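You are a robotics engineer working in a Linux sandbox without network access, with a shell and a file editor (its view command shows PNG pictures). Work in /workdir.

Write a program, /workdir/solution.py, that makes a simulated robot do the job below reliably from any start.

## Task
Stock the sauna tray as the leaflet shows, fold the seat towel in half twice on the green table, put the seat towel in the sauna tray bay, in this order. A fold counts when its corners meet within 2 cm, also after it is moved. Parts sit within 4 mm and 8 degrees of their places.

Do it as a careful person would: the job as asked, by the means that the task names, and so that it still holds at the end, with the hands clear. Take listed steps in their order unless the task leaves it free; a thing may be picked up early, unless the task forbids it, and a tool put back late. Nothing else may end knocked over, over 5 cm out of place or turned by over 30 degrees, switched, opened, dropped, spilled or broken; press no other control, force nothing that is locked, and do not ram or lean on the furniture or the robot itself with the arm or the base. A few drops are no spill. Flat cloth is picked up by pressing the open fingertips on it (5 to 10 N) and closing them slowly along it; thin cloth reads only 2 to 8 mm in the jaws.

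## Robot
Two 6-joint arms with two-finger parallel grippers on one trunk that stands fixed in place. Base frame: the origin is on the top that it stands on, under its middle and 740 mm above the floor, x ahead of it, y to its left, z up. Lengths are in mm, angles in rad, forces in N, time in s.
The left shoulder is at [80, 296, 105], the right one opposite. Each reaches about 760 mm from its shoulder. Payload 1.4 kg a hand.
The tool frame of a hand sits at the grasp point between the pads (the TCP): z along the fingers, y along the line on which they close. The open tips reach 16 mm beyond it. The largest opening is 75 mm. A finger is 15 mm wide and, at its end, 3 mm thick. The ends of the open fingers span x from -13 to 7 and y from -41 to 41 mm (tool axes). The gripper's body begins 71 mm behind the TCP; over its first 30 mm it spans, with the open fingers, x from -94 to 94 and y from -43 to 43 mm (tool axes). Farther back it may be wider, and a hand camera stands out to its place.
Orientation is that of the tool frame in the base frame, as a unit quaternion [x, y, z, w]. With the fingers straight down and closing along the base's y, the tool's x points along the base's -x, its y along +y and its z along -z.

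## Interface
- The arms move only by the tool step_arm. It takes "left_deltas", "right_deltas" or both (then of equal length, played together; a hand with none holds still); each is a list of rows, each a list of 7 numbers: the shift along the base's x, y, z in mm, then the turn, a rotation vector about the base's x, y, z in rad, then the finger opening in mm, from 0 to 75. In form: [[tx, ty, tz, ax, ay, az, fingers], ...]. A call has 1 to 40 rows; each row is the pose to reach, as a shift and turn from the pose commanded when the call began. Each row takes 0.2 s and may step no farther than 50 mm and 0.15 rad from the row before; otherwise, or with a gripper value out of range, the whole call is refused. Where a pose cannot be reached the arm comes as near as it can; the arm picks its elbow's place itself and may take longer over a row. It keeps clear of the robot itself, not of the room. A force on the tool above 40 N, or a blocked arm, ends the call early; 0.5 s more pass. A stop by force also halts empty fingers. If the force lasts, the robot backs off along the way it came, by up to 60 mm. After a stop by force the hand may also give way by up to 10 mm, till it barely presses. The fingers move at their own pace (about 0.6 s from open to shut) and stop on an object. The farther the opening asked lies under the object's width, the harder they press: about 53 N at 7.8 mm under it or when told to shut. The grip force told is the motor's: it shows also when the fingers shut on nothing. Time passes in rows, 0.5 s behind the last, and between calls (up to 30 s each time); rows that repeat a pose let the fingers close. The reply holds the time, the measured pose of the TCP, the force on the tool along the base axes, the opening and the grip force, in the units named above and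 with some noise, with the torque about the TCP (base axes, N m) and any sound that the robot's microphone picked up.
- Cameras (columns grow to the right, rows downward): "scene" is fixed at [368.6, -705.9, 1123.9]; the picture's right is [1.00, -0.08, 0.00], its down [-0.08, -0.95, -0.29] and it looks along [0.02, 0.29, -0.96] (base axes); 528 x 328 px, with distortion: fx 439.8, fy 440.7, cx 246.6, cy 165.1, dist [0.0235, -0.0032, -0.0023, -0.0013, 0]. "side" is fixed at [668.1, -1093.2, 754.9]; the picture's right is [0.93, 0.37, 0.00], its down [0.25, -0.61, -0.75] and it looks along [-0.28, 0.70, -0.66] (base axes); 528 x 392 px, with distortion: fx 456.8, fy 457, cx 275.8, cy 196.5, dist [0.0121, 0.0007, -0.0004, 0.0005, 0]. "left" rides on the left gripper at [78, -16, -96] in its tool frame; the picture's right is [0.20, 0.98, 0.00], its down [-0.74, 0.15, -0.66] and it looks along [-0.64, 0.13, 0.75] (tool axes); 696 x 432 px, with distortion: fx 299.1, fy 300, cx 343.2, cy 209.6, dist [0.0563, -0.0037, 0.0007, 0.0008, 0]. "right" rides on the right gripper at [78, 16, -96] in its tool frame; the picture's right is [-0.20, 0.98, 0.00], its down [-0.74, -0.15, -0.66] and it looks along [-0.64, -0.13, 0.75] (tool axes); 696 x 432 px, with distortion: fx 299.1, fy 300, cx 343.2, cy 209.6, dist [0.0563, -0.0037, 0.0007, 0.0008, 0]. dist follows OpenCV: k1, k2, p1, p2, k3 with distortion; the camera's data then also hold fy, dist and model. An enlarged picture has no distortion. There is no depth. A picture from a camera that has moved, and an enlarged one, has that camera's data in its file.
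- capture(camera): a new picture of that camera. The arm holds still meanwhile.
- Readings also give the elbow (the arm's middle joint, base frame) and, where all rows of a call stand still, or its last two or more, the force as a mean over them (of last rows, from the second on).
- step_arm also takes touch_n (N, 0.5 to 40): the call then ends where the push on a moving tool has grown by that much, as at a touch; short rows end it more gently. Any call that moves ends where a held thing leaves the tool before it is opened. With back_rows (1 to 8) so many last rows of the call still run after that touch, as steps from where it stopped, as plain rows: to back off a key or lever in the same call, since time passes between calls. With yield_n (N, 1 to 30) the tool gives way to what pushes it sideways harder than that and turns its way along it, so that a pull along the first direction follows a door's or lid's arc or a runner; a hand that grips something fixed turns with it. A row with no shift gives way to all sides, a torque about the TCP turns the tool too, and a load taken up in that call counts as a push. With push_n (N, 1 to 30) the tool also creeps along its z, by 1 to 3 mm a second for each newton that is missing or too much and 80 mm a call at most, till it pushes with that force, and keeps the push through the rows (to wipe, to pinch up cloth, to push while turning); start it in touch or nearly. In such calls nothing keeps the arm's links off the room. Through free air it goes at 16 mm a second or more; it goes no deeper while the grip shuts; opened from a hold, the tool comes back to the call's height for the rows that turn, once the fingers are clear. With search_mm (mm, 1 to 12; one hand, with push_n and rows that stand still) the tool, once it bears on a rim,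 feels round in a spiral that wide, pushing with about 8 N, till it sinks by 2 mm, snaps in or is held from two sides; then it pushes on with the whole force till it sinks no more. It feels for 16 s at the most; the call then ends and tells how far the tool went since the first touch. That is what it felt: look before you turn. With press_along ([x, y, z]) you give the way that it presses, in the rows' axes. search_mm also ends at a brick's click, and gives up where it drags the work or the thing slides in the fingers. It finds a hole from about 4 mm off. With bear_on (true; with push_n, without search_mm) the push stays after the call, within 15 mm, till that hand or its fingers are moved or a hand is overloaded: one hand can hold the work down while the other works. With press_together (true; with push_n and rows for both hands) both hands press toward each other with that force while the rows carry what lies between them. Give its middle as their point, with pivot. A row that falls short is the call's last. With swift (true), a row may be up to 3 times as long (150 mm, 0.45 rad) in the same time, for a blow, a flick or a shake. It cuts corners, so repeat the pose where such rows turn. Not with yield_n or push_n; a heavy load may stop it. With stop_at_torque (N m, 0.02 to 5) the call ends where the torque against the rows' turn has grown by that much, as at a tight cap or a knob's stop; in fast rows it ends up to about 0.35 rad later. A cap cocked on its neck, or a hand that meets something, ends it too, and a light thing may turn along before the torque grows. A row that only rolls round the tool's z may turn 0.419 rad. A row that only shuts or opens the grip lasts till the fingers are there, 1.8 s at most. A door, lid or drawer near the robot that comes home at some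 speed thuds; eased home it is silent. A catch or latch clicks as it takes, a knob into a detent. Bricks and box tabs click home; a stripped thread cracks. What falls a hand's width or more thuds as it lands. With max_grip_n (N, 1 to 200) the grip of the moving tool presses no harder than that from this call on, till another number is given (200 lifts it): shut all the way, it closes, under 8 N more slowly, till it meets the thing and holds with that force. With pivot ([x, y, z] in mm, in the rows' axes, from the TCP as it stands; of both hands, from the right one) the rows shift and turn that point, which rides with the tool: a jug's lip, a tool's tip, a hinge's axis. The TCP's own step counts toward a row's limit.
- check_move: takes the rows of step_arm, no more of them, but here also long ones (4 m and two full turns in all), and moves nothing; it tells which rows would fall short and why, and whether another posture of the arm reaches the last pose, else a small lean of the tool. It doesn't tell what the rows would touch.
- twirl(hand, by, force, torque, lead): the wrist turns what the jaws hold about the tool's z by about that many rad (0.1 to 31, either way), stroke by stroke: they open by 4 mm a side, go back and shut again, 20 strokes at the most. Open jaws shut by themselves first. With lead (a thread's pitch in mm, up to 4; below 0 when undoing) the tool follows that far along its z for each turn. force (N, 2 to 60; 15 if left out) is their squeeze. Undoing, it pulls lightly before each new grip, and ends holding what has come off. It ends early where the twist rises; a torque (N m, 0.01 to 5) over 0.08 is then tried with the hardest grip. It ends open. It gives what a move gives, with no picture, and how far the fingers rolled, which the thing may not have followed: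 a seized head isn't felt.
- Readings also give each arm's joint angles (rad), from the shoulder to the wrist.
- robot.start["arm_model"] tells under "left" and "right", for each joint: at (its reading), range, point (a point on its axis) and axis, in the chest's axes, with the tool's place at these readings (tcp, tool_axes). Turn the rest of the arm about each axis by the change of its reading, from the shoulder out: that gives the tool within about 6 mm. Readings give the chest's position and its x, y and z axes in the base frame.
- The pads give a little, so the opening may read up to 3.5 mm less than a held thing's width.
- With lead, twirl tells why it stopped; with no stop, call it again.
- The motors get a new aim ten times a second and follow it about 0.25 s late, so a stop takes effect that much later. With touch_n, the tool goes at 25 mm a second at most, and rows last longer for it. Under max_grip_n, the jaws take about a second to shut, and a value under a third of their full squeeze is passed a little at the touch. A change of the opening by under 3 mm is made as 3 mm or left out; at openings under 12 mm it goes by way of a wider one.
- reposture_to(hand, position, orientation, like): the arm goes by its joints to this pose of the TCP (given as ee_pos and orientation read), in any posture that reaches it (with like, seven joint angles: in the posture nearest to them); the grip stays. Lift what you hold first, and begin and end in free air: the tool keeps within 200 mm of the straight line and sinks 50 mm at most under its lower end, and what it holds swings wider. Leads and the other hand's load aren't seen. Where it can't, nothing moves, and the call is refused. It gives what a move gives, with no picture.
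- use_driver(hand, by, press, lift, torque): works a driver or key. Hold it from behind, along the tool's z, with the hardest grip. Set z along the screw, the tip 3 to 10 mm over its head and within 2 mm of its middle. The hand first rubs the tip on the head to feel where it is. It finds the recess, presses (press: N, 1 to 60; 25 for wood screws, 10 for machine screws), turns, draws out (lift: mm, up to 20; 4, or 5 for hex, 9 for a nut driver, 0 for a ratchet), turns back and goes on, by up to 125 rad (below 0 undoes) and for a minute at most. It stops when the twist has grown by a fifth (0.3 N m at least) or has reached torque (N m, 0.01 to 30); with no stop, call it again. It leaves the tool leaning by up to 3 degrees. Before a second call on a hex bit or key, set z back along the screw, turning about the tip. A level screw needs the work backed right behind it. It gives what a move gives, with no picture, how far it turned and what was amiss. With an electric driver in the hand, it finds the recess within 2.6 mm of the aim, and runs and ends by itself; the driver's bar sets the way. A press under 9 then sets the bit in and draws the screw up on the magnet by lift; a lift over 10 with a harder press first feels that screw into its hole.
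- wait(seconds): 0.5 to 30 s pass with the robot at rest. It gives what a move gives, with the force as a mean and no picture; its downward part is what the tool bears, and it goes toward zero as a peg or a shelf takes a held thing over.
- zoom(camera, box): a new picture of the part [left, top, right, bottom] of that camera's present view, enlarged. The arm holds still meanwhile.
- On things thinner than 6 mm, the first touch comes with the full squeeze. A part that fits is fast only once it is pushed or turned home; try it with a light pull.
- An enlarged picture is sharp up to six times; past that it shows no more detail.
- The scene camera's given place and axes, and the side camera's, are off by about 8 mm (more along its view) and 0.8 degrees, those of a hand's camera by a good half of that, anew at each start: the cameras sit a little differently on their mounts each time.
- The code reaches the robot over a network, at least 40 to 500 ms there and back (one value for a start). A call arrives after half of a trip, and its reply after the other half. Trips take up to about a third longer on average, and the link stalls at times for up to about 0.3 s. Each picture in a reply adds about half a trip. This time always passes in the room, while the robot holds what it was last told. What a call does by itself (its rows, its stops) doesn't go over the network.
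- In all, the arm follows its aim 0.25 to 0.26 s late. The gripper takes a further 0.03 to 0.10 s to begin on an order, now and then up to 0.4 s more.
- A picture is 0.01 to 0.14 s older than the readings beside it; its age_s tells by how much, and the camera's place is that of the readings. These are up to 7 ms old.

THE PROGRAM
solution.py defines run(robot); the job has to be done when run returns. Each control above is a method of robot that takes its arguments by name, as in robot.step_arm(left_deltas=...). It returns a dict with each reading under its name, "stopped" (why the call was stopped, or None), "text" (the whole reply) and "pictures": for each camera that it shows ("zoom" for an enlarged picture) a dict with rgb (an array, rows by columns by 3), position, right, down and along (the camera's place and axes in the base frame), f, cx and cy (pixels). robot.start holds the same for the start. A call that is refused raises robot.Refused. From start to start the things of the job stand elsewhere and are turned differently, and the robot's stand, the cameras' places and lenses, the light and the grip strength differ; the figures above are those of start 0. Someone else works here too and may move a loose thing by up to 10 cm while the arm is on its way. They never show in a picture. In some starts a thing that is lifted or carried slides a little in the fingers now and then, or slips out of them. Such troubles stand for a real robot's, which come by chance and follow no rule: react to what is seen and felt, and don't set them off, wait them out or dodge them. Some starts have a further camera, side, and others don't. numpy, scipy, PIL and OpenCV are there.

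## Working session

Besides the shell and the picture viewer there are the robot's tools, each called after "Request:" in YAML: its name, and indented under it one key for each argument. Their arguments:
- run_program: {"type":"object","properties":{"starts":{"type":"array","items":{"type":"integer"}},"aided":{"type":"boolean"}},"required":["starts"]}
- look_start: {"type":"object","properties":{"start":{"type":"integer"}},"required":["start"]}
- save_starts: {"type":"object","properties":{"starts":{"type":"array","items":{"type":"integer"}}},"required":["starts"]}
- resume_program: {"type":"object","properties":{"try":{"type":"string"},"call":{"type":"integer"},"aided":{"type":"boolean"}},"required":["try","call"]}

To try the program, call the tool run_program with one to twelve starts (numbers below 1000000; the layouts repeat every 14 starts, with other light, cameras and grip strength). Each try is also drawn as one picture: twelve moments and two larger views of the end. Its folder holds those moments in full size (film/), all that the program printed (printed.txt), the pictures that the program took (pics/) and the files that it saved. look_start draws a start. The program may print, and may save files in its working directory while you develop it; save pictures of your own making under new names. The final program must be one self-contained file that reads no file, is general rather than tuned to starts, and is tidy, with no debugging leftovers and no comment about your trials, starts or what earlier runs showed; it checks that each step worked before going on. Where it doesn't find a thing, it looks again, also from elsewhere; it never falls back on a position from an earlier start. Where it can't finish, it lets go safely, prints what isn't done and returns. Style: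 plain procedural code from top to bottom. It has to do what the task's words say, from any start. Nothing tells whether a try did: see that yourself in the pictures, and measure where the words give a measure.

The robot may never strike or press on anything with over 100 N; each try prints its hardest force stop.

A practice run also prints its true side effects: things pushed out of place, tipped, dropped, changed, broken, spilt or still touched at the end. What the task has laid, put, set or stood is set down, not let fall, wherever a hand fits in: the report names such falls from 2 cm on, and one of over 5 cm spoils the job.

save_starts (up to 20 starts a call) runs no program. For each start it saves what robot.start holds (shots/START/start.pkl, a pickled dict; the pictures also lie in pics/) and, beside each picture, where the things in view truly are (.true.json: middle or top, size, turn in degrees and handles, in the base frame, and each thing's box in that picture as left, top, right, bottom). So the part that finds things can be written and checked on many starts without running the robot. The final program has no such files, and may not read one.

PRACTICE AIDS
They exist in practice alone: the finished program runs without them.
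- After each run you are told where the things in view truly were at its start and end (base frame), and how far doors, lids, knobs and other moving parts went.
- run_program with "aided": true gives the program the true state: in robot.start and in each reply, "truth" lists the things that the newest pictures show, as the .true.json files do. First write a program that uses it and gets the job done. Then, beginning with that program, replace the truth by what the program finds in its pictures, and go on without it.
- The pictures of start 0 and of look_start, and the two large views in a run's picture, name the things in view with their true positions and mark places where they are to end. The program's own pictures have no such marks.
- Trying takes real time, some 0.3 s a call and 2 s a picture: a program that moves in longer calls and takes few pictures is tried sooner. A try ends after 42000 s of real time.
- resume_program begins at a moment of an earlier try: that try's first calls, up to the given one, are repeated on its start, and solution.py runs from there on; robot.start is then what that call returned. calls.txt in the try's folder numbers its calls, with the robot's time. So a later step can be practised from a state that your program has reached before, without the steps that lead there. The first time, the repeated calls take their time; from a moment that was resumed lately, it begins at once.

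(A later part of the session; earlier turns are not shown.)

```bash
cd /workdir && wc -l dev/src/*.py && cat dev/src/60_survey.py
```

```text
   127 dev/src/10_geometry.py
    28 dev/src/15_body.py
   144 dev/src/20_things.py
   265 dev/src/30_vision.py
   164 dev/src/40_arms.py
   168 dev/src/50_planning.py
   405 dev/src/60_survey.py
   195 dev/src/70_grasps.py
   415 dev/src/80_stocking.py
   313 dev/src/90_cloth.py
   248 dev/src/92_spreading.py
   176 dev/src/95_folding.py
    54 dev/src/99_run.py
  2702 total


# ---------------------------------------------------------------- finding things

PARKED = {"right": np.array([-2.3, -0.2, 1.4, 1.0, 1.57, 0.0]), "left": np.array([0.75, -0.85, 1.8, 1.3, 1.57, 0.0])}
HEADINGS = np.arange(24) * np.pi / 12


def level(pose):
    """The pose set upright on the table."""
    return shift(pose[0, 3], pose[1, 3], 0) @ turn(2, heading(pose[:3, 0]))


def middle_of(thing, pose):
    return apply(pose, np.array([[0, 0, thing.size[2] / 2]]))[..., 0, :]


def around(thing, pose, margin):
    """The corners of a box that encloses the thing with a margin."""
    return apply(pose, grid([-1, 1], [-1, 1], [-1, 1]) * (thing.size / 2 + margin) + [0, 0, thing.size[2] / 2])


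def resting_doubt(thing, pose, sideways, yaw):
    return doubt_about(pose, shift(*middle_of(thing, pose)), (sideways, sideways, 0.8), (0.006, 0.006, yaw))


def distinct(thing, poses, scores, spacing, count):
    """The best few of the poses that differ from one another by the spacing or more."""
    poses, chosen = poses[np.argsort(-scores)], []
    while len(poses) and len(chosen) < count:
        chosen.append(poses[0])
        poses = poses[norm(around(thing, poses, 0) - around(thing, poses[0], 0), axis=2).max(1) > spacing]
    return chosen


def merit(found):
    return found.colour + found.share


def hide_parts(job, view, behind=None):
    """Mask the known parts, or only those that stand nearer to the camera than the given pose."""
    covered = SimpleNamespace(**vars(view))
    covered.hidden = view.hidden.copy()
    for name, pose in job.poses.items():
        if behind is None or norm((pose - view.pose)[:2, 3]) < norm((behind - view.pose)[:2, 3]) - 1:
            for piece in PARTS[name].pieces:
                hide(covered, apply(pose, piece))
    return covered


def find_tray(job):
    """The tray's pose as the scene camera sees it. Its parallel edges are easily confused, so the fit is begun from many sides."""
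    view = look(job, "scene")
    centre = unproject(view, cv2.minMaxLoc(cv2.GaussianBlur(likeness(view, "tray"), (0, 0), 20))[3], 0)
    x, y, yaw = grid(np.arange(-75, 76, 15), np.arange(-75, 76, 15), HEADINGS).T
    poses = shift(centre[0] + x, centre[1] + y, 0) @ turn(2, yaw)
    pose = poses[colour_scores(view, TRAY, poses, 3).argmax()]
    view = hide_parts(job, look(job, "scene", around(TRAY, pose, 40)))
    doubt = doubt_about(pose, view.pose, 6, 0.012) + resting_doubt(TRAY, pose, 12, 0.08)
    best = locate(view, TRAY, pose, doubt).pose
    for turns, scale in enumerate((0.5, 0.4, 0.3)):
        starts = best @ to_pose(scale * np.roll(DRAWS[:20], turns, 1) @ np.linalg.cholesky(doubt).T)
        best, _, share = max((fit_edges(view, TRAY, start, pose, doubt, 4) for start in starts), key=lambda fit: fit[2])
    if share < 0.55:
        raise Trouble("the tray is not to be seen")
    return best


def note_room(job, view):
    """Add what the view shows of the table's top and of the wall at its edge."""
    green = cv2.morphologyEx(np.uint8((likeness(view, "table") > 0.6) & (view.hidden == 0)), cv2.MORPH_OPEN, np.ones((7, 7)))
    wall = cv2.morphologyEx(np.uint8(likeness(view, "wall") > 0.7) & np.uint8(view.colour[..., 0] > 0.68), cv2.MORPH_OPEN, np.ones((3, 3)))
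    pixels = np.argwhere(green - cv2.erode(green, None))[:, ::-1]
    points = unproject(view, pixels, 0)[:, :2]
    close = (norm(points, axis=1) < 1300) & (norm(points - view.pose[:2, 3], axis=1) < 2.5 * view.pose[2, 3])
    walled = cv2.dilate(wall, np.ones((15, 15)))[pixels[:, 1], pixels[:, 0]] > 0
    job.table = cv2.convexHull(np.vstack([job.table, points[close]]).astype(np.float32))[:, 0]
    job.wall_foot = np.vstack([job.wall_foot, points[close & walled & (norm(points, axis=1) < 850)]])
    if len(job.wall_foot) > 30:
        foot = np.unique(np.round(job.wall_foot / 5), axis=0) * 5
        a, b = foot[np.random.default_rng(0).integers(len(foot), size=(2, 200))]
        across = unit(b - a + 0.1)[:, ::-1] * [1, -1]
        near = abs(foot @ across.T - (a * across).sum(1)) < 10
        dx, dy, x, y = cv2.fitLine(np.float32(foot[near[:, near.sum(0).argmax()]]), cv2.DIST_L2, 0, 0.01, 0.01)[:, 0]
        along = np.array([dx, dy]) * np.sign(dx * y - dy * x)
        job.fixtures["wall"] = solid(shift(x, y, -100) @ turn(2, heading(along)) @ shift(0, 200, 0), (4000, 400, 2000))


def on_table(job, points):
    """How far inside the table's known top the points lie."""
    outward = unit(np.roll(job.table, -1, 0) - job.table)[:, ::-1] * [1, -1]
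    return ((job.table * outward).sum(1) - points[..., :2] @ outward.T).min(-1)


def find_leaflet(job, view):
    x, y, yaw = grid(np.arange(-200, 1100, 30), np.arange(-900, 900, 30), HEADINGS).T
    poses = shift(x, y, 0) @ turn(2, yaw) @ turn(0, LEAFLET_LEAN)
    white = sample(cv2.blur(likeness(view, "paper"), (25, 25)), project(view, middle_of(LEAFLET, poses))[:, None])[:, 0]
    facing = (unit(poses[:, :2, 3] - job.tray[:2, 3]) * unit(poses[:, :2, 1])).sum(1)
    poses = poses[(white > 0.3) & (on_table(job, middle_of(LEAFLET, poses)) > 0) & (facing > 0.3)]
    found = max((locate(view, LEAFLET, pose, resting_doubt(LEAFLET, pose, 15, 0.1))
                 for pose in distinct(LEAFLET, poses, colour_scores(view, LEAFLET, poses, 2), 60, 4)), key=merit, default=None)
    if not found or found.colour < 0.3:
        raise Trouble("the leaflet is not to be seen")
    job.leaflet = found.pose
    job.fixtures["leaflet"] = solid(found.pose @ shift(0, 40, -30), LEAFLET.size + [0, 80, 30])


def stances(part):
    """The ways in which a part can stand or lie with its middle over the origin."""
    lying = [turn(0, np.pi / 2) @ turn(2, k * np.pi / 2) for k in range(1 if part.round else 4 // len(part.turns))]
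    poses = [turn(2, HEADINGS[:24 // len(part.turns)])]
    for T in lying:
        poses.append(shift(0, 0, abs(T[2, :3]) @ part.size / 2) @ turn(2, HEADINGS) @ T @ shift(0, 0, -part.size[2] / 2))
    return np.vstack(poses)


def candidates(job, view, name, places):
    """Likely poses of a part at some of these places, and their scores; upright ones on open table are favoured."""
    part = PARTS[name]
    places = np.c_[places[:, :2], ground(job, places)]
    others = [part_solid(other, pose) for other, pose in job.poses.items() if other != name] + list(job.fixtures.values())
    places = places[distance(np.c_[places + [0, 0, 9], np.zeros(len(places))][:, None], others) > 8]
    alike = np.max([shaded_likeness(view, list(COLOURS)[int(i)]) for i in set(part.skin[:, 7])], 0) * (1 - view.hidden)
    poses = (shift(*places.T)[:, None] @ stances(part)).reshape(-1, 4, 4)
    poses = poses[sample(cv2.blur(alike, (3, 3)), project(view, middle_of(part, poses))[:, None])[:, 0] > 0.4]
    poses = poses[np.argsort(-colour_scores(view, part, poses, 8))[:1200]]
    openness = cv2.blur(np.float32(view.bare | view.bay), (int(min(130 * view.scale, 200)),) * 2)
    favour = 0.3 * sample(openness, project(view, middle_of(part, poses))[:, None])[:, 0] + 0.05 * (poses[:, 2, 2] > 0.5)
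    return poses, colour_scores(view, part, poses) + favour


def places_round(point, reach, step):
    offsets = np.arange(-reach, reach + 1, step)
    return grid(point[0] + offsets, point[1] + offsets, [0])


def find_near(job, view, name, point, reach):
    """The best sighting of a part, in any of its stances, within reach of a point, or None."""
    part = PARTS[name]
    poses, scores = candidates(job, view, name, places_round(point, reach, 4 if reach < 30 else 8))
    sightings, stance = [], np.round(poses[:, 2, :3]) @ [1, 2, 3]
    for each in set(stance[scores > scores.max(initial=0) - 0.25]):
        for pose in distinct(part, poses[stance == each], scores[stance == each], 12, 3):
            sightings.append(locate(view, part, pose, resting_doubt(part, pose, 3, 0.12)))
    return max(sightings, key=merit, default=None)


def standing(job, part, found):
    """A sighting's merit; less on the block, whose pockets look like parts, and less where it cuts into a known part."""
    skin = np.c_[apply(found.pose, part.skin[:, :3]), np.zeros(len(part.skin))]
    clash = distance(skin, [part_solid(*known) for known in job.poses.items()]) < -5
    return merit(found) - 0.2 * (ground(job, middle_of(part, found.pose)) > TRAY_FLOOR) - 0.2 * clash


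def glimpses(job, views, name):
    """The few poses of a part that are most worth a closer look. Each view comes with the places that it shows."""
    part, sightings = PARTS[name], []
    poses, scores = map(np.concatenate, zip(*[candidates(job, view, name, spots) for view, spots in views]))
    for pose in distinct(part, poses, scores, 0.7 * part.size[2], 24):
        view = min(views, key=lambda each: norm(each[1] - middle_of(part, pose), axis=1).min())[0]
        sightings.append(locate(hide_parts(job, view, pose), part, pose, resting_doubt(part, pose, 5, 0.15)))
    for view, _ in views:
        view.likeness.clear()
    scores = np.array([standing(job, part, found) - 0.006 * rank for rank, found in enumerate(sightings)])
    return distinct(part, np.array([found.pose for found in sightings]), scores, 1.2 * part.size[2], min((scores > 0.55).sum(), 3))


def find_parts(job, camera, least=1.03):
    """Look all over the table for the parts whose places are not known; a sighting with less than the least merit may be kept as a hint."""
    places = places_round((400, -200), 650, 8)
    places = places[(on_table(job, places) > 0) & (norm(places - arm_foot("right"), axis=1) < 720)]
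    whole = hide_parts(job, look(job, camera))
    eye = whole.pose[:3, 3]
    places = places[norm(places - eye, axis=1) < 2.2 * eye[2]]
    pixels = project(whole, places[:, None] + [[0, 0, 20], [0, 0, 40]])
    busy = sample(likeness(whole, "table") + whole.hidden, pixels, 1).min(1) < 0.3
    busy &= distance(np.c_[places + [0, 0, 20], np.zeros(len(places))][:, None], list(job.fixtures.values())) > 0
    tile_size = whole.size / (4.5 if camera == "scene" else 2)
    tiles, views = np.floor(pixels[:, 0] / tile_size), []
    for tile in np.unique(tiles[busy], axis=0):
        if (tiles[busy] == tile).all(1).sum() > 3:
            spots, rays = places[(tiles == tile).all(1)], unproject(whole, (tile + grid([-0.3, 1.3], [-0.3, 1.3])) * tile_size, 20) - eye
            view = look(job, camera, eye + unit(rays) * norm(spots.mean(0) - eye))
            hide(view, around(LEAFLET, job.leaflet, 5))
            views.append((view, spots))
    for name in reversed(PARTS):
        part, best, best_score = PARTS[name], None, 0
        for glimpse in [] if name in job.poses or not views else glimpses(job, views, name):
            close = hide_parts(job, look(job, camera, around(part, glimpse, 30)), glimpse)
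            found = find_near(job, close, name, middle_of(part, glimpse), 16)
            if found and standing(job, part, found) > best_score:
                best, best_score = found.pose, standing(job, part, found)
            if best_score > 1.28:
                break
        if best_score > least:
            job.poses[name] = best
        elif best_score > 0.72:
            job.hints.append(middle_of(part, best))


def cloth_pixels(view, usable, scale):
    """The pixels that are clearly neither table nor shadow, grown to the sharpest edge round them."""
    red, blue, light = cv2.split(view.colour)
    table = view.bare
    nearby = cv2.blur(np.float32(np.dstack([light * table * usable, table * usable])), (int(60 * scale) + 9,) * 2)
    light = light - np.minimum(nearby[..., 0] / (nearby[..., 1] + 0.02), 0)
    warmth = red + blue + 0.3 * np.minimum(light, 0)
    shadow = (warmth < 0.1) & (blue - red < 0.2) & (light < -0.3)
    cloth = ~table & (view.rgb.min(2) < 235) & ((warmth > 0.2) & (light > -0.4) | (blue - red > 0.28))
    seeds = np.int32(cv2.erode(np.uint8(table | shadow | ~usable), None) + 2 * cv2.erode(np.uint8(cloth & usable), None))
    labels = cv2.watershed(np.uint8(np.clip(view.colour * [200, 200, 90] + [90, 90, 160], 0, 255)), seeds)
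    return (labels != 1) & usable


def towel_mask(job, view):
    """The pixels of the towel, the patch on the table that has the most beige and blue in it; and those where it could be hidden."""
    view, scale = hide_parts(job, view), view.lens[0, 0] / view.pose[2, 3]
    hide(view, around(TRAY, job.tray, 3))
    hide(view, np.vstack([around(LEAFLET, job.leaflet, 11) * [1, 1, upright] for upright in (0, 1)]))
    hide(view, grid([-65, 65], [-65, 65], [0, 115]))
    for hand in SIDE:
        hide(view, arm_foot(hand) * [1, 1, 0] + grid([-42, 42], [-108, 108], [0, 12]))
    ground = unproject(view, np.dstack(np.meshgrid(*map(np.arange, view.size)))[::4, ::4], 0)
    usable = (cv2.resize(np.float32(on_table(job, ground)), view.hidden.shape[::-1]) > 0) & (view.hidden == 0)
    labels = patches(cloth_pixels(view, usable, scale), 2 * int(1.5 * scale) + 3)
    red, blue, light = view.colour[labels > 0].T
    beige = np.bincount(labels[labels > 0], (abs(red - blue - 0.22) < 0.2) | (light > 0.45), 1)
    stripes = np.bincount(labels[labels > 0], np.clip((blue - red) / 0.3, 0, 1) * ((light < 0.3) | (blue - red > 0.25)), 1)
    likely = np.flatnonzero(beige * stripes > (20 * scale) ** 4)
    if len(likely) == 0:
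        raise Trouble("the towel is not to be seen")
    disc = cv2.getStructuringElement(cv2.MORPH_ELLIPSE, (2 * int(12 * scale) + 1,) * 2)
    adjoining = labels[cv2.distanceTransform(np.uint8(labels != (beige * stripes).argmax()), cv2.DIST_L2, 3) < 10 * scale]
    cloth = cv2.morphologyEx(np.uint8(np.isin(labels, np.intersect1d(likely, adjoining))), cv2.MORPH_CLOSE, disc)
    return cv2.fillPoly(cloth, cv2.findContours(cloth, cv2.RETR_EXTERNAL, cv2.CHAIN_APPROX_NONE)[0], 1), np.uint8(~usable)


def view_towel(job):
    """The scene camera's view, enlarged on the towel."""
    view = look(job, "scene")
    points = unproject(view, np.argwhere(towel_mask(job, view)[0])[:, ::-1], 0)
    return look(job, "scene", grid(*zip(points.min(0) - [50, 50, 0], points.max(0) + [50, 50, 0])))


def find_towel(job):
    """The towel as a solid."""
    view = view_towel(job)
    (x, y), size, degrees = cv2.minAreaRect(np.float32(unproject(view, np.argwhere(towel_mask(job, view)[0])[:, ::-1], 20)[:, :2]))
    return solid(shift(x, y, 0) @ turn(2, np.radians(degrees)), (size[0] - 15, size[1] - 15, 50), min(size) / 2 - 8)


def find_mount(job, hand):
    """Learn how a hand's camera sits on its mount from where it sees the open fingers."""
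    set_fingers(job, hand, 75)
    view = make_view(job.robot.capture(camera=hand)["pictures"][hand])
    view.pose, tool = job.arms[hand].mount, np.eye(4)
    doubt = doubt_about(tool, view.pose, (4, 4, 9), 0.008)
    seen, _, share = fit_edges(view, FINGERS, match_edges(view, FINGERS, tool, np.linalg.cholesky(doubt)), tool, doubt, 4)
    if share < 0.6:
        raise Trouble(f"the {hand} camera does not show its fingers")
    job.arms[hand].mount = inv(seen) @ view.pose


def fit_arm(job, sightings):
    """Fit the right arm's errors, and the tray's place, to the hand camera's sightings of the tray."""
    q, seen, weights = (np.array(column) for column in zip(*sightings))
    arm, spread = job.arms["right"], np.r_[ERROR_SPREAD, 15, 15, 0.015]

    def misfit(x):
        arm.errors, (dx, dy, yaw) = np.split(x * spread, [15])
        tray = job.tray @ shift(dx, dy, 0) @ turn(2, yaw)
        off = (weights @ to_vector(inv(tray) @ true_links(job, "right", q)[3] @ mount(job, "right") @ seen)[..., None])[..., 0]
        return np.r_[(off / (1 + (off ** 2).sum(1, keepdims=True) / 20) ** 0.25).ravel(), x]

    result = least_squares(misfit, np.zeros(18))
    good = norm(misfit(result.x)[:-18].reshape(-1, 6), axis=1) < 5.5
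    dx, dy, yaw = (result.x * spread)[15:]
    return job.tray @ shift(dx, dy, 0) @ turn(2, yaw), good.sum()


def tour(job, hand, postures, count):
    """Stop in turn at so many of the postures, as unlike each other as can be."""
    chosen = [nearest(postures, joints_now(job, hand))]
    while len(chosen) < count:
        chosen.append(postures[norm(postures[:, None] - chosen, axis=2).min(1).argmax()])
    while chosen:
        travel(job, hand, chosen.pop(norm(chosen - joints_now(job, hand), axis=1).argmin()), 75)
        yield joints_now(job, hand)


def calibrate(job):
    """Learn where the right hand truly is by looking at the tray from many sides. Gives the tray's pose that fits best."""
    sightings, tray, good = [], job.tray, 0
    for q in tour(job, "right", viewpoints(job, "right", apply(job.tray, np.array([[0, -50, 30]]))[0], 280, 420), 9):
        view = hide_parts(job, look(job, "right", around(TRAY, tray, 60)))
        found = locate(view, TRAY, tray, doubt_about(tray, view.pose, *((12, 0.055) if good < 4 else (6, 0.015))))
        if found.share > 0.55:
            doubt = 4 * inv(found.information + 1e-6 * np.eye(6)) + doubt_about(tray, view.pose, 0.7, 0.002)
            sightings.append((q, inv(view.pose) @ found.pose, inv(np.linalg.cholesky(doubt))))
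            tray, good = fit_arm(job, sightings)
    if good < 5:
        raise Trouble("the right camera's views of the tray do not agree")
    return tray


def landmarks(view):
    """The rays, in the camera's frame, of the picture's distinctive points, and what each looks like."""
    free = 1 - cv2.dilate(view.hidden, np.ones((25, 25)))
    keys, looks = cv2.SIFT_create(contrastThreshold=0.015).detectAndCompute(np.uint8(view.rgb.mean(2)), free)
    if len(keys) < 2:
        return np.zeros((2, 3)), np.zeros((2, 128))
    flat = (np.array([key.pt for key in keys]) - view.lens[:2, 2]) / view.lens.diagonal()[:2]
    return unit(np.c_[flat, np.ones(len(flat))]), np.sqrt(looks / looks.sum(1, keepdims=True))


def match_arms(job, shots):
    """Fit the left arm's errors so that rays to the same landmark meet. A shot is a hand, its joints and landmarks."""
    pairs = []
    for i, j in zip(*np.triu_indices(len(shots), 1)):
        (rays, looks), (other_rays, other_looks) = shots[i][2], shots[j][2]
        unlike = 2 - 2 * looks @ other_looks.T
        best, (first, second) = unlike.argmin(1), np.sort(unlike, 1)[:, :2].T
        sure = (first < 0.6 * second) & (unlike.argmin(0)[best] == np.arange(len(best)))
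        pairs.append(np.c_[np.tile([i, j], (len(best), 1)), rays, other_rays[best]][sure])
    pairs, right = np.vstack(pairs), job.arms["right"].errors
    which, rays = pairs[:, :2].astype(int), pairs[:, 2:].reshape(-1, 2, 3, 1)

    def misses(x):
        job.arms["left"].errors, job.arms["right"].errors = x[:15] * ERROR_SPREAD, right + 0.15 * x[15:] * ERROR_SPREAD
        cameras = np.array([true_links(job, hand, q)[3] @ mount(job, hand) for hand, q, _ in shots])[which]
        turned = (cameras[..., :3, :3] @ rays)[..., 0]
        normals = np.cross(unit(np.diff(cameras[..., :3, 3], axis=1)), turned)
        return (normals[:, 0] * turned[:, 1]).sum(1) / np.sqrt((normals ** 2).sum((1, 2)) + 1e-3)

    def misfit(x, scale):
        off = misses(x) / scale
        return np.r_[np.sign(off) * np.sqrt(np.log1p(off ** 2) / 2), x]

    x = np.zeros(30)
    for scale in (0.05, 0.015, 0.004):
        x = least_squares(misfit, x, args=(scale,), max_nfev=15).x
    across = np.array([hand for hand, *_ in shots])[which]
    agreeing = (abs(misses(x)) < 0.006)[across[:, 0] != across[:, 1]]
    return agreeing.sum() > max(80, 0.4 * len(agreeing))


def calibrate_left(job, point):
    """Learn where the left hand truly is from what both cameras see round a point."""
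    shots = []
    for reach in (380, 450):
        for hand, count in (("right", 4), ("left", 7)):
            for q in tour(job, hand, viewpoints(job, hand, point, reach - 100, reach + 100, point[None]), count):
                shots.append((hand, q, landmarks(look(job, hand))))
            park(job, hand)
        if match_arms(job, shots):
            return
    raise Trouble("the two hand cameras do not agree")


def shift_world(job, change):
    """Correct all that the scene camera has found by the same small move."""
    job.tray, job.leaflet, job.scene_pose = change @ [job.tray, job.leaflet, job.scene_pose]
    job.poses = {name: change @ pose for name, pose in job.poses.items()}
    job.table, job.wall_foot = (points @ change[:2, :2].T + change[:2, 3] for points in (job.table, job.wall_foot))
    for name, thing in dict(job.fixtures, towel=job.towel).items():
        if name in ("wall", "leaflet", "towel"):
            thing.inverse = np.float32(thing.inverse @ inv(change))


def survey(job):
    """Find tray, room and parts with the scene camera; the tray then serves to correct that camera's pose."""
    job.poses, job.arms["right"].errors = {}, np.zeros(15)
    seen = find_tray(job)
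    job.tray = level(seen)
    job.scene_pose = job.tray @ inv(seen) @ job.scene_pose
    job.table, job.wall_foot = np.zeros((0, 2)), np.zeros((0, 2))
    view = look(job, "scene")
    note_room(job, view)
    find_leaflet(job, view)
    find_parts(job, "scene")
    job.towel = find_towel(job)


def begin(robot):
    job = SimpleNamespace(robot=robot, reading=robot.start, arms={}, cameras={}, poses={}, fixtures={}, stocked=[], barred=[],
                          hints=[], shunned=[], load=None, tray=None, towel=None, folds=0, rng=np.random.default_rng(0))
    for camera in ("scene", *SIDE):
        job.cameras[camera] = make_view(robot.capture(camera=camera)["pictures"][camera])
    job.scene_pose = job.cameras["scene"].pose
    for hand in SIDE:
        given = inv(links(hand, joints_now(job, hand))[3]) @ job.cameras[hand].pose
        job.arms[hand] = SimpleNamespace(errors=np.zeros(15), mount=given, opening=75.0, sheets=1)
        job.fixtures[hand + " foot"] = solid(shift(*arm_foot(hand)[:2], 0), (72, 230, 68))
    job.fixtures.update(trunk=solid(np.eye(4), (120, 120, 110), 30), mast=solid(np.eye(4), (60, 60, 2000), 30))
    return job


def rise(job, hand):
    """Lift the hand straight out of the things on the table, tipping it forward to reach that high."""
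    tool = tool_now(job, hand)
    outward = turn(2, heading(tool[:3, 3] - arm_foot(hand)))
    lifted = outward @ turn(1, -0.9) @ inv(outward) @ tool
    lifted[:3, 3] = tool[:3, 3] + [0, 0, 150]
    follow(job, {hand: straight(job, hand, lifted)})
```

```bash
cd /workdir && cat dev/src/80_stocking.py
```

```text
# ---------------------------------------------------------------- stocking the tray

GRIP_FORCE = 55
POCKET_DEPTH = TRAY_SIZE[2] - TRAY_FLOOR
PRESS = {"push_n": 7, "press_along": [0, 0, -1]}


def share_in_sight(view, thing, pose):
    return in_sight(view, project(view, apply(pose, thing.skin[:, :3]))).mean()


def sight(job, view, name):
    """A loose part's pose in a view, or None if it is not near where it was. In deep shade its outline has to do."""
    part, pose = PARTS[name], job.poses[name]
    view = hide_parts(job, view, pose)
    doubt = resting_doubt(part, pose, 4, 0.1) + doubt_about(pose, view.pose, 1, 0.003)
    outlined, _, share = fit_edges(view, part, pose, pose, doubt, 7)
    by_outline = SimpleNamespace(pose=outlined, share=share, colour=colour_scores(view, part, outlined[None])[0])
    found = max(by_outline, locate(view, part, pose, doubt), key=merit)
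    other = found.share < 0.55 and find_near(job, view, name, middle_of(part, pose), 40)
    if other and other.share > 0.55 and merit(other) > max(merit(found) + 0.2, 1.1):
        return other.pose
    return found.pose if found.share > 0.62 or (merit(found) > 0.7 and found.colour > 0.15) else None


def park(job, hand):
    if abs(joints_now(job, hand) - PARKED[hand]).max() > 0.05:
        travel(job, hand, PARKED[hand])


def face(job, hand, point, near, far):
    """Take a hand's camera to a nearby view of the point, as much from above as can be."""
    outward = (point - arm_foot(hand)) * [1, 1, 0]
    point = point + unit(outward) * max(95 - norm(outward), 0)
    postures = viewpoints(job, hand, point, near, far, point + 40 * grid([-1, 1], [-1, 1], [-1, 1]) if norm(outward) < 220 else None)
    slant = true_links(job, hand, postures)[3][:, 2, 2]
    effort = abs(postures - joints_now(job, hand)).sum(1) + abs(postures[:, 4:] - [np.pi / 2, 0]).sum(1) + 3 * slant
    effort += job.rng.uniform(0, 0.6, len(effort))
    travel(job, hand, postures[effort.argmin()])


def forget(job, name):
    job.hints.append(middle_of(PARTS[name], job.poses.pop(name)))


def check_parts(job, camera):
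    """Forget the places of loose parts that should be in the camera's view and are not."""
    view = look(job, camera)
    for name, pose in list(job.poses.items()):
        close = norm(pose[:3, 3] - view.pose[:3, 3]) < 1.8 * view.pose[2, 3]
        if name not in job.stocked and close and share_in_sight(hide_parts(job, view, pose), PARTS[name], pose) > 0.7:
            found = sight(job, view if camera in SIDE else look(job, camera, around(PARTS[name], pose, 30)), name)
            if found is None:
                forget(job, name)
            elif camera in SIDE:
                job.poses[name] = found


def check_tray(job):
    """Look whether the tray, with what stands in it, has been moved."""
    park(job, "right")
    tray = find_tray(job)
    if norm(around(TRAY, tray, 0) - around(TRAY, job.tray, 0), axis=1).max() > 12:
        job.tray, change = level(tray), level(tray) @ inv(job.tray)
        job.poses.update({name: change @ job.poses[name] for name in job.stocked})


def search(job, name):
    """Check tray and parts with the scene camera, and look for what is missing, also from the hand."""
    check_tray(job)
    check_parts(job, "scene")
    if len(job.poses) < len(PARTS):
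        find_parts(job, "scene")
    tour = [(0.9, 480), (-0.9, 450), (1.6, 300), (0.2, 480), (0.7, 300), (-0.7, 300), (-0.4, 500), (0, 280)]
    for count in range(18):
        if len(job.poses) < len(PARTS) and tour:
            if not job.hints or (count > 1 and count % 2):
                bearing, reach = tour.pop()
                job.hints.append(arm_foot("right") * [1, 1, 0] + reach * turn(2, bearing)[:3, 0])
            face(job, "right", job.hints.pop(), 240, 360)
            find_parts(job, "right", max(1.03 - 0.04 * count, 0.87))
    job.hints = []
    if name not in job.poses:
        check_pocket(job, name)
    if name not in job.poses:
        raise Trouble(f"the {name} is not to be seen")


def look_over(job, name):
    """Check the loose parts from above the named one, and look anew for those that are not in their places."""
    if len(job.poses) < len(PARTS):
        search(job, name)
    for _ in range(3):
        face(job, "right", middle_of(PARTS[name], job.poses[name]), 230, 300)
        known = len(job.poses)
        check_parts(job, "right")
        if len(job.poses) < known:
            find_parts(job, "right")
        if len(job.poses) >= known and name in job.poses:
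            return
        search(job, name)


def load_pose(job):
    return tool_now(job, "right") @ job.load.held


def tool_for(job, pose):
    """The tool's pose that gives the held part this pose."""
    return pose @ inv(job.load.held)


def slid(job):
    """How far the held part is thought to have slid in the fingers."""
    return norm(middle_of(PARTS[job.load.name], job.load.held) - middle_of(PARTS[job.load.name], job.load.taken))


def agreement(view, part, pose, doubt, reach):
    """How well the view's edges and colours bear out that the part is close to this pose."""
    pose, _, share = fit_edges(view, part, pose, pose, doubt, reach)
    return share + colour_scores(view, part, pose[None])[0] + edge_scores(view, outline(view, part, pose), pose[None], 1)[0]


def see_load(job):
    """Note how far the held part has slid down and turned in the fingers, if its ends and colours clearly show that."""
    part, tool, pose = PARTS[job.load.name], tool_now(job, "right"), load_pose(job)
    view = hide_parts(job, look(job, "right"), pose)
    view.scale = view.lens[0, 0] / 130
    x, z, angle = grid(np.r_[0:5, -4:0], np.r_[0:5, -4:0], [0, -0.03, 0.03]).T
    moves, costs = [shift(x, 0, z) @ turn(1, angle)], [0.7 * abs(angle)]
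    length, angle = grid(np.arange(7, 57, 1.5), np.arange(-0.35, 0.36, 0.025)).T
    for down in [-tool[2, :3], job.load.down][:1 + (-tool[2, :3] @ job.load.down < 0.95)]:
        moves.append(shift(*np.outer(unit(down * [1, 0, 1]), length)) @ turn(1, angle))
        costs.append(0.17 + 0.005 * length + 0.7 * abs(angle))
    poses, edges = tool @ np.vstack(moves) @ job.load.held, outline(view, part, pose)
    end = abs(edges[:, 3:] @ job.load.held[1, :3]) > 0.6
    far = project(view, apply(pose, edges[:, :3]))[:, 1] < project(view, middle_of(part, pose)[None])[0, 1]
    scores = 2 * colour_scores(view, part, poses, 2) - np.concatenate(costs)
    for chosen, weight in ((end & far, 1), (end & ~far, 1), (~end, 2)):
        if chosen.any():
            scores += weight * edge_scores(view, edges[chosen], poses, 1.5)
    if scores.argmax() >= len(x):
        job.load.held = inv(tool) @ poses[scores.argmax()]
    job.load.down = -tool[2, :3]


def lower(job, hand, *goals, step=3.5):
    """Go gently through these poses till the hand meets something. Tells whether it did."""
    return play(job, paced({hand: straight(job, hand, *goals)}, step), touch_n=7) is not None


def lift(job, height, step=12):
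    follow(job, {"right": straight(job, "right", raised(tool_now(job, "right"), height))}, step)


def stand_off(job, plan, opening):
    """How far back from its grasp, and how wide open, the hand can arrive without coming close to the part."""
    lengths, openings = np.arange(55, 116, 10), np.minimum(opening + np.array([0, 10, 20]), 75)
    path = joints_for(job, "right", backed_off(plan.pick, lengths))
    rooms = np.array([clearance(job, "right", path, wide, solids_but(job)) for wide in openings])
    rooms = np.minimum(rooms, 3 * np.minimum.accumulate(rooms, 1))
    i, j = np.unravel_index((np.minimum(rooms, 25) - 0.05 * lengths - 0.1 * openings[:, None]).argmax(), rooms.shape)
    return path[j], openings[i]


def take(job, plan):
    """Grasp a part and lift it. A posture in which that fails is barred for the next plans."""
    name, part, opening = plan.name, PARTS[plan.name], min(plan.width + PICK_PLAY, 75)
    job.poses[name] = plan.pick @ inv(plan.grasp)
    job.barred.append(joints_for(job, "right", plan.pick))
    travel(job, "right", *stand_off(job, plan, opening))
    pose = sight(job, look(job, "right"), name)
    if pose is None or norm(around(part, pose, 0) - around(part, job.poses[name], 0), axis=1).max() > 14:
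        forget(job, name)
        raise Trouble(f"the {name} is no longer where it was")
    away = norm((tool_now(job, "right") - plan.pick)[:3, 3])
    follow(job, {"right": straight(job, "right", *backed_off(pose @ plan.grasp, [away - 6, 45]))}, 12)
    follow(job, {"right": straight(job, "right", pose @ plan.grasp)}, 10, {"right": opening})
    settle(job, "right", pose @ plan.grasp, 1.5, 2)
    if norm((tool_now(job, "right") - pose @ plan.grasp)[:3, 3]) > 7:
        let_go(job, opening)
        raise Trouble(f"the hand did not get down to the {name}")
    set_fingers(job, "right", [0] * 3, max_grip_n=GRIP_FORCE)
    tool = tool_now(job, "right")
    held = shift(0, -middle_of(part, inv(tool) @ pose)[1], 0) @ inv(tool) @ pose
    job.load = SimpleNamespace(name=name, width=plan.width, held=held, taken=held, down=-tool[2, :3])
    if not holding(job):
        let_go(job, opening)
        raise Trouble(f"the fingers missed the {name}")
    del job.poses[name], job.barred[-1]
    lift(job, 38)
    see_load(job)


def let_go(job, opening):
    """Open the fingers and draw them back till they are clear, or as far as there is room."""
    job.load = None
    set_fingers(job, "right", [min(opening, 75)] * 2)
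    lengths = np.arange(0, 121, 5)
    path = joints_for(job, "right", backed_off(tool_now(job, "right"), lengths))
    room = clearance(job, "right", path, gap(job, "right"), solids_but(job))
    usable = np.cumprod((joint_room(path) > -0.02) & ((lengths <= 55) | (room > 2)))
    gain = np.minimum(room, 18) + np.minimum(lengths, 55) - 0.03 * lengths
    follow(job, {"right": path[:max(2, np.where(usable, gain, -np.inf).argmax() + 1)]}, 12)


def nudge(job, name):
    """Slide a part that can't be grasped where it is."""
    tool, way = plan_nudge(job, name)
    travel(job, "right", joints_for(job, "right", raised(tool, 35)), 3)
    lower(job, "right", tool, shift(0, 0, -8) @ tool)
    play(job, paced({"right": straight(job, "right", way @ tool_now(job, "right"))}, 5), **PRESS)
    job.poses[name] = way @ job.poses[name]
    lift(job, 35)


def make_room(job, name):
    """For a part that can't be grasped, first let the hand come closer to the towel, which is soft; then slide the part."""
    if job.towel.half[2] > 20:
        job.towel.half -= 8
        job.towel.radius -= 8
    else:
        nudge(job, name)


def carry(job, goal):
    """Bring the held part over a pose, high enough to allow for its sliding down on the way, and look at it there."""
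    part = PARTS[job.load.name]
    points = apply(job.load.held, np.vstack([part.skin[::7, :3], part.pieces[0][::19]]))
    height, lean = grid([58, 46, 34, 22, 14], [0, 0.15, 0.3]).T
    tool = tool_for(job, goal)
    outward = shift(*tool[:3, 3]) @ turn(2, heading(tool[:3, 3] - arm_foot("right")))
    postures = joints_for(job, "right", shift(0, 0, height) @ outward @ turn(1, -lean) @ inv(outward) @ tool)
    room = clearance(job, "right", postures, job.load.width, solids_but(job), np.c_[points, np.full(len(points), 2)])
    best = (np.minimum(room, 16) + 0.2 * height - 10 * lean).argmax()
    points = np.vstack([points, points - tool[2, :3] * np.clip(room[best] - 12, 0, 25)])
    travel(job, "right", postures[best], load=np.c_[points, np.full(len(points), 2)])
    see_load(job)


def land(job, start, depth):
    """Lower the held part from a pose of the tool, by the depth or as far as is in reach, till it meets something."""
    tools = shift(0, 0, np.linspace(0, -depth, 12)) @ start
    lower(job, "right", start, tools[np.cumprod(in_reach(joints_for(job, "right", tools))).sum() - 1], step=4)


def set_down(job, rest):
    """Put the held part on the table."""
    carry(job, rest)
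    land(job, tool_for(job, shift(0, 0, 20) @ rest), 35 + slid(job))
    job.poses[job.load.name] = flattened(job, job.load.name, load_pose(job))
    let_go(job, job.load.width + PICK_PLAY)


def see_tray(job):
    """The tray's pose as the hand's camera sees it, past any part that it holds."""
    view = hide_parts(job, look(job, "right"))
    for piece in PARTS[job.load.name].pieces if job.load else []:
        hide(view, apply(load_pose(job), piece))
    doubt = doubt_about(job.tray, view.pose, 1.5, 0.005) + resting_doubt(TRAY, job.tray, 1.5, 0.008)
    tray, _, share = fit_edges(view, TRAY, job.tray, job.tray, doubt, 7)
    if share < 0.3 and in_sight(view, project(view, apply(tray, TRAY.edges[:, :3]))).sum() > 80:
        raise Trouble("the tray is no longer where it was")
    return tray


def tipped(part, side, stages):
    """Poses of a part over its seat as it leans towards a corner.

    A stage gives the share of the lean, how far the corner is inside the walls, and how far under the rim.
    """
    lean = np.cross([0, 0, 1], side * (0.2 if part.round else np.minimum(4.5 / part.size, 0.17)))
    corner = side * part.size / 2
    poses = [to_pose([*corner - inset * side + [0, 0, POCKET_DEPTH - sunk], *share * lean]) for share, inset, sunk in stages]
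    return poses @ shift(*-corner)


def roomiest_sides(job, seated):
    """The corners towards which the held part can lean over its pocket, those with the most room first."""
    part = PARTS[job.load.name]
    sides = rings([(1, 0)], 8) if part.round else grid([-1, 1], [-1, 1], [0])
    tools = tool_for(job, seated @ [tipped(part, side, [(1, 4, -6), (1, -4, 4)]) for side in sides])
    top = apply(job.load.held, part.pieces[0][part.pieces[0][:, 2] > 40])
    room = clearance(job, "right", joints_for(job, "right", tools), job.load.width, solids_but(job), np.c_[top, 0 * top[:, 0]]).min(1)
    return sides[np.argsort(-room)][:(room > min(room.max() - 1, 6)).sum()]


def tip_in(job, seat, side):
    """Dip the held part into its pocket by a corner, draw it against the walls, right it and lower it.

    Gives how deep it went in, or 0 if it strayed from the pocket.
    """
    part, seated = PARTS[job.load.name], job.tray @ seat
    high, low, dipped = tipped(part, side, [(1, 4.5, -11), (1, 4.5, -5), (1, 4.5, 13)])
    if not lower(job, "right", tool_for(job, seated @ high), step=5):
        seated = see_tray(job) @ seat
        lower(job, "right", *tool_for(job, seated @ [low, dipped]), step=3)
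    beyond = POCKET_DEPTH - apply(inv(seated) @ load_pose(job), side[None] * part.size / 2)[0, 2] - 3.5
    felt = beyond * (beyond < 4)
    job.load.held = inv(tool_now(job, "right")) @ shift(0, 0, felt) @ load_pose(job)
    stages = [(1, 1, 3), (1, -3, 3), (1, -6, 3.5), *np.linspace((0.8, -6, 4), (0, -6, 6), 6), (0, -4, 7), (0, -2, 7), (0, -1, 7)]
    poses = tool_for(job, shift(0, 0, felt - beyond) @ seated @ tipped(part, side, stages))
    play(job, {"right": reachable(job, "right", poses)}, touch_n=22)
    for drop, step in ((7, 2), (32, 3.5), (14, 3.5)):
        lower(job, "right", shift(0, 0, -drop) @ tool_now(job, "right"), step=step)
        *aside, height = (inv(seated) @ load_pose(job))[:3, 3]
        if norm(aside) > 9 or not 4 < height < POCKET_DEPTH - 5:
            break
    return (POCKET_DEPTH - height) * (norm(aside) < 9)


def seat_merits(job, name, tray):
    """How well the hand's camera shows the part standing in its pocket of a tray with this pose, and standing on the rim."""
    part, pose, merits = PARTS[name], tray @ inv(job.tray) @ job.poses[name], []
    view = hide_parts(job, look(job, "right", around(part, pose, 45)), job.poses[name])
    view.floor, view.scale = TRAY_SIZE[2] + 2, view.lens[0, 0] / norm((pose - view.pose)[:3, 3])
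    for height in (0, POCKET_DEPTH):
        stance = shift(0, 0, height) @ pose
        merits.append(agreement(view, part, stance, doubt_about(stance, stance, (2.5, 2.5, 1.5), 0.02), 6))
    return merits


def check_pocket(job, name):
    """Look at a part's pocket, from up to three places, and note whether the part stands in it."""
    job.poses[name], merits = pocket_pose(job, name), []
    for reach in (200, 260, 320):
        face(job, "right", middle_of(PARTS[name], job.poses[name]), reach, reach + 60)
        merits.append(seat_merits(job, name, job.tray))
        if max(merits[-1]) < 1.0:
            merits[-1] = np.maximum(merits[-1], seat_merits(job, name, see_tray(job)))
        seated, perched = np.mean(merits, 0)
        if seated > max(1.0, perched + 0.15) or seated < 0.4:
            break
    job.stocked = [other for other in job.stocked if other != name]
    if seated > max(0.8, perched):
        job.stocked.append(name)
    else:
        del job.poses[name]


def insert(job, rest):
    """Stand the held part in its pocket."""
    name, seat = job.load.name, inv(job.tray) @ rest
    if not slid(job):
        carry(job, shift(0, 0, POCKET_DEPTH) @ rest)
    for attempt in range(4):
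        if slid(job) > 6:
            raise Trouble(f"the {name} has slid in the fingers")
        sides = roomiest_sides(job, job.tray @ seat)
        if tip_in(job, seat, sides[attempt % len(sides)]) > POCKET_DEPTH - 8:
            job.poses[name] = pocket_pose(job, name)
            let_go(job, job.load.width + RELEASE_PLAY)
            return check_pocket(job, name)
        lift(job, max(TRAY_SIZE[2] - load_pose(job)[2, 3], 0) + 14, 8)
    raise Trouble(f"the {name} does not go into its pocket")


def note_slip(job):
    """A bottle that slips may stay caught by its cap; anything else has fallen where the hand is."""
    part = PARTS[job.load.name]
    if part.round and 15 < gap(job, "right") < job.load.width:
        job.load.held = job.load.held @ shift(0, 0, inv(job.load.held)[2, 3] - part.size[2] - 3)
        job.load.width, job.load.taken = gap(job, "right") + 1, job.load.held @ shift(0, 0, 8)
    else:
        job.hints.append(middle_of(part, load_pose(job)) * [1, 1, 0])
        job.load = None
        set_fingers(job, "right", [gap(job, "right") + 8])


def recover(job, name):
    """After trouble, get the hand clear, put down what it holds, and look at everything again."""
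    over_pocket = job.load and norm((load_pose(job) - pocket_pose(job, job.load.name))[:2, 3]) < 60
    if job.load and not holding(job):
        note_slip(job)
    for height in (40, 20):
        higher = joints_for(job, "right", raised(tool_now(job, "right"), height))
        if tool_now(job, "right")[2, 3] < 140 and joint_room(higher) > 0:
            play(job, paced({"right": np.array([joints_now(job, "right"), higher])}, 10))
    if job.load:
        plan = plan_move(job, job.load.name, [part_solid(job.load.name, pocket_pose(job, job.load.name))], job.load.held)
        if not np.isfinite(plan.score):
            raise Trouble(f"there is no place to put down the {job.load.name}")
        set_down(job, plan.rest)
    elif over_pocket:
        check_pocket(job, name)
    search(job, name)


def stock(job, name):
    """Get a part into its pocket, by way of other moves if need be."""
    troubles, troubled = [], False
    for _ in range(40):
        try:
            if troubled:
                recover(job, name)
            if name not in job.stocked:
                look_over(job, name)
            if name not in job.stocked:
                plan, troubled = plan_step(job, name), False
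                if not np.isfinite(plan.score):
                    make_room(job, name)
                    raise Trouble(f"the hand has no way to take the {name} where it was")
                take(job, plan)
                (insert if plan.pocket else set_down)(job, plan.rest)
        except SETBACKS as trouble:
            troubles.append(str(trouble))
            if troubles.count(str(trouble)) > 9:
                raise
            print(f"Trying again: {trouble}.")
            troubled = True
        if name in job.stocked:
            return
    raise Trouble(f"the {name} could not be stocked")
```

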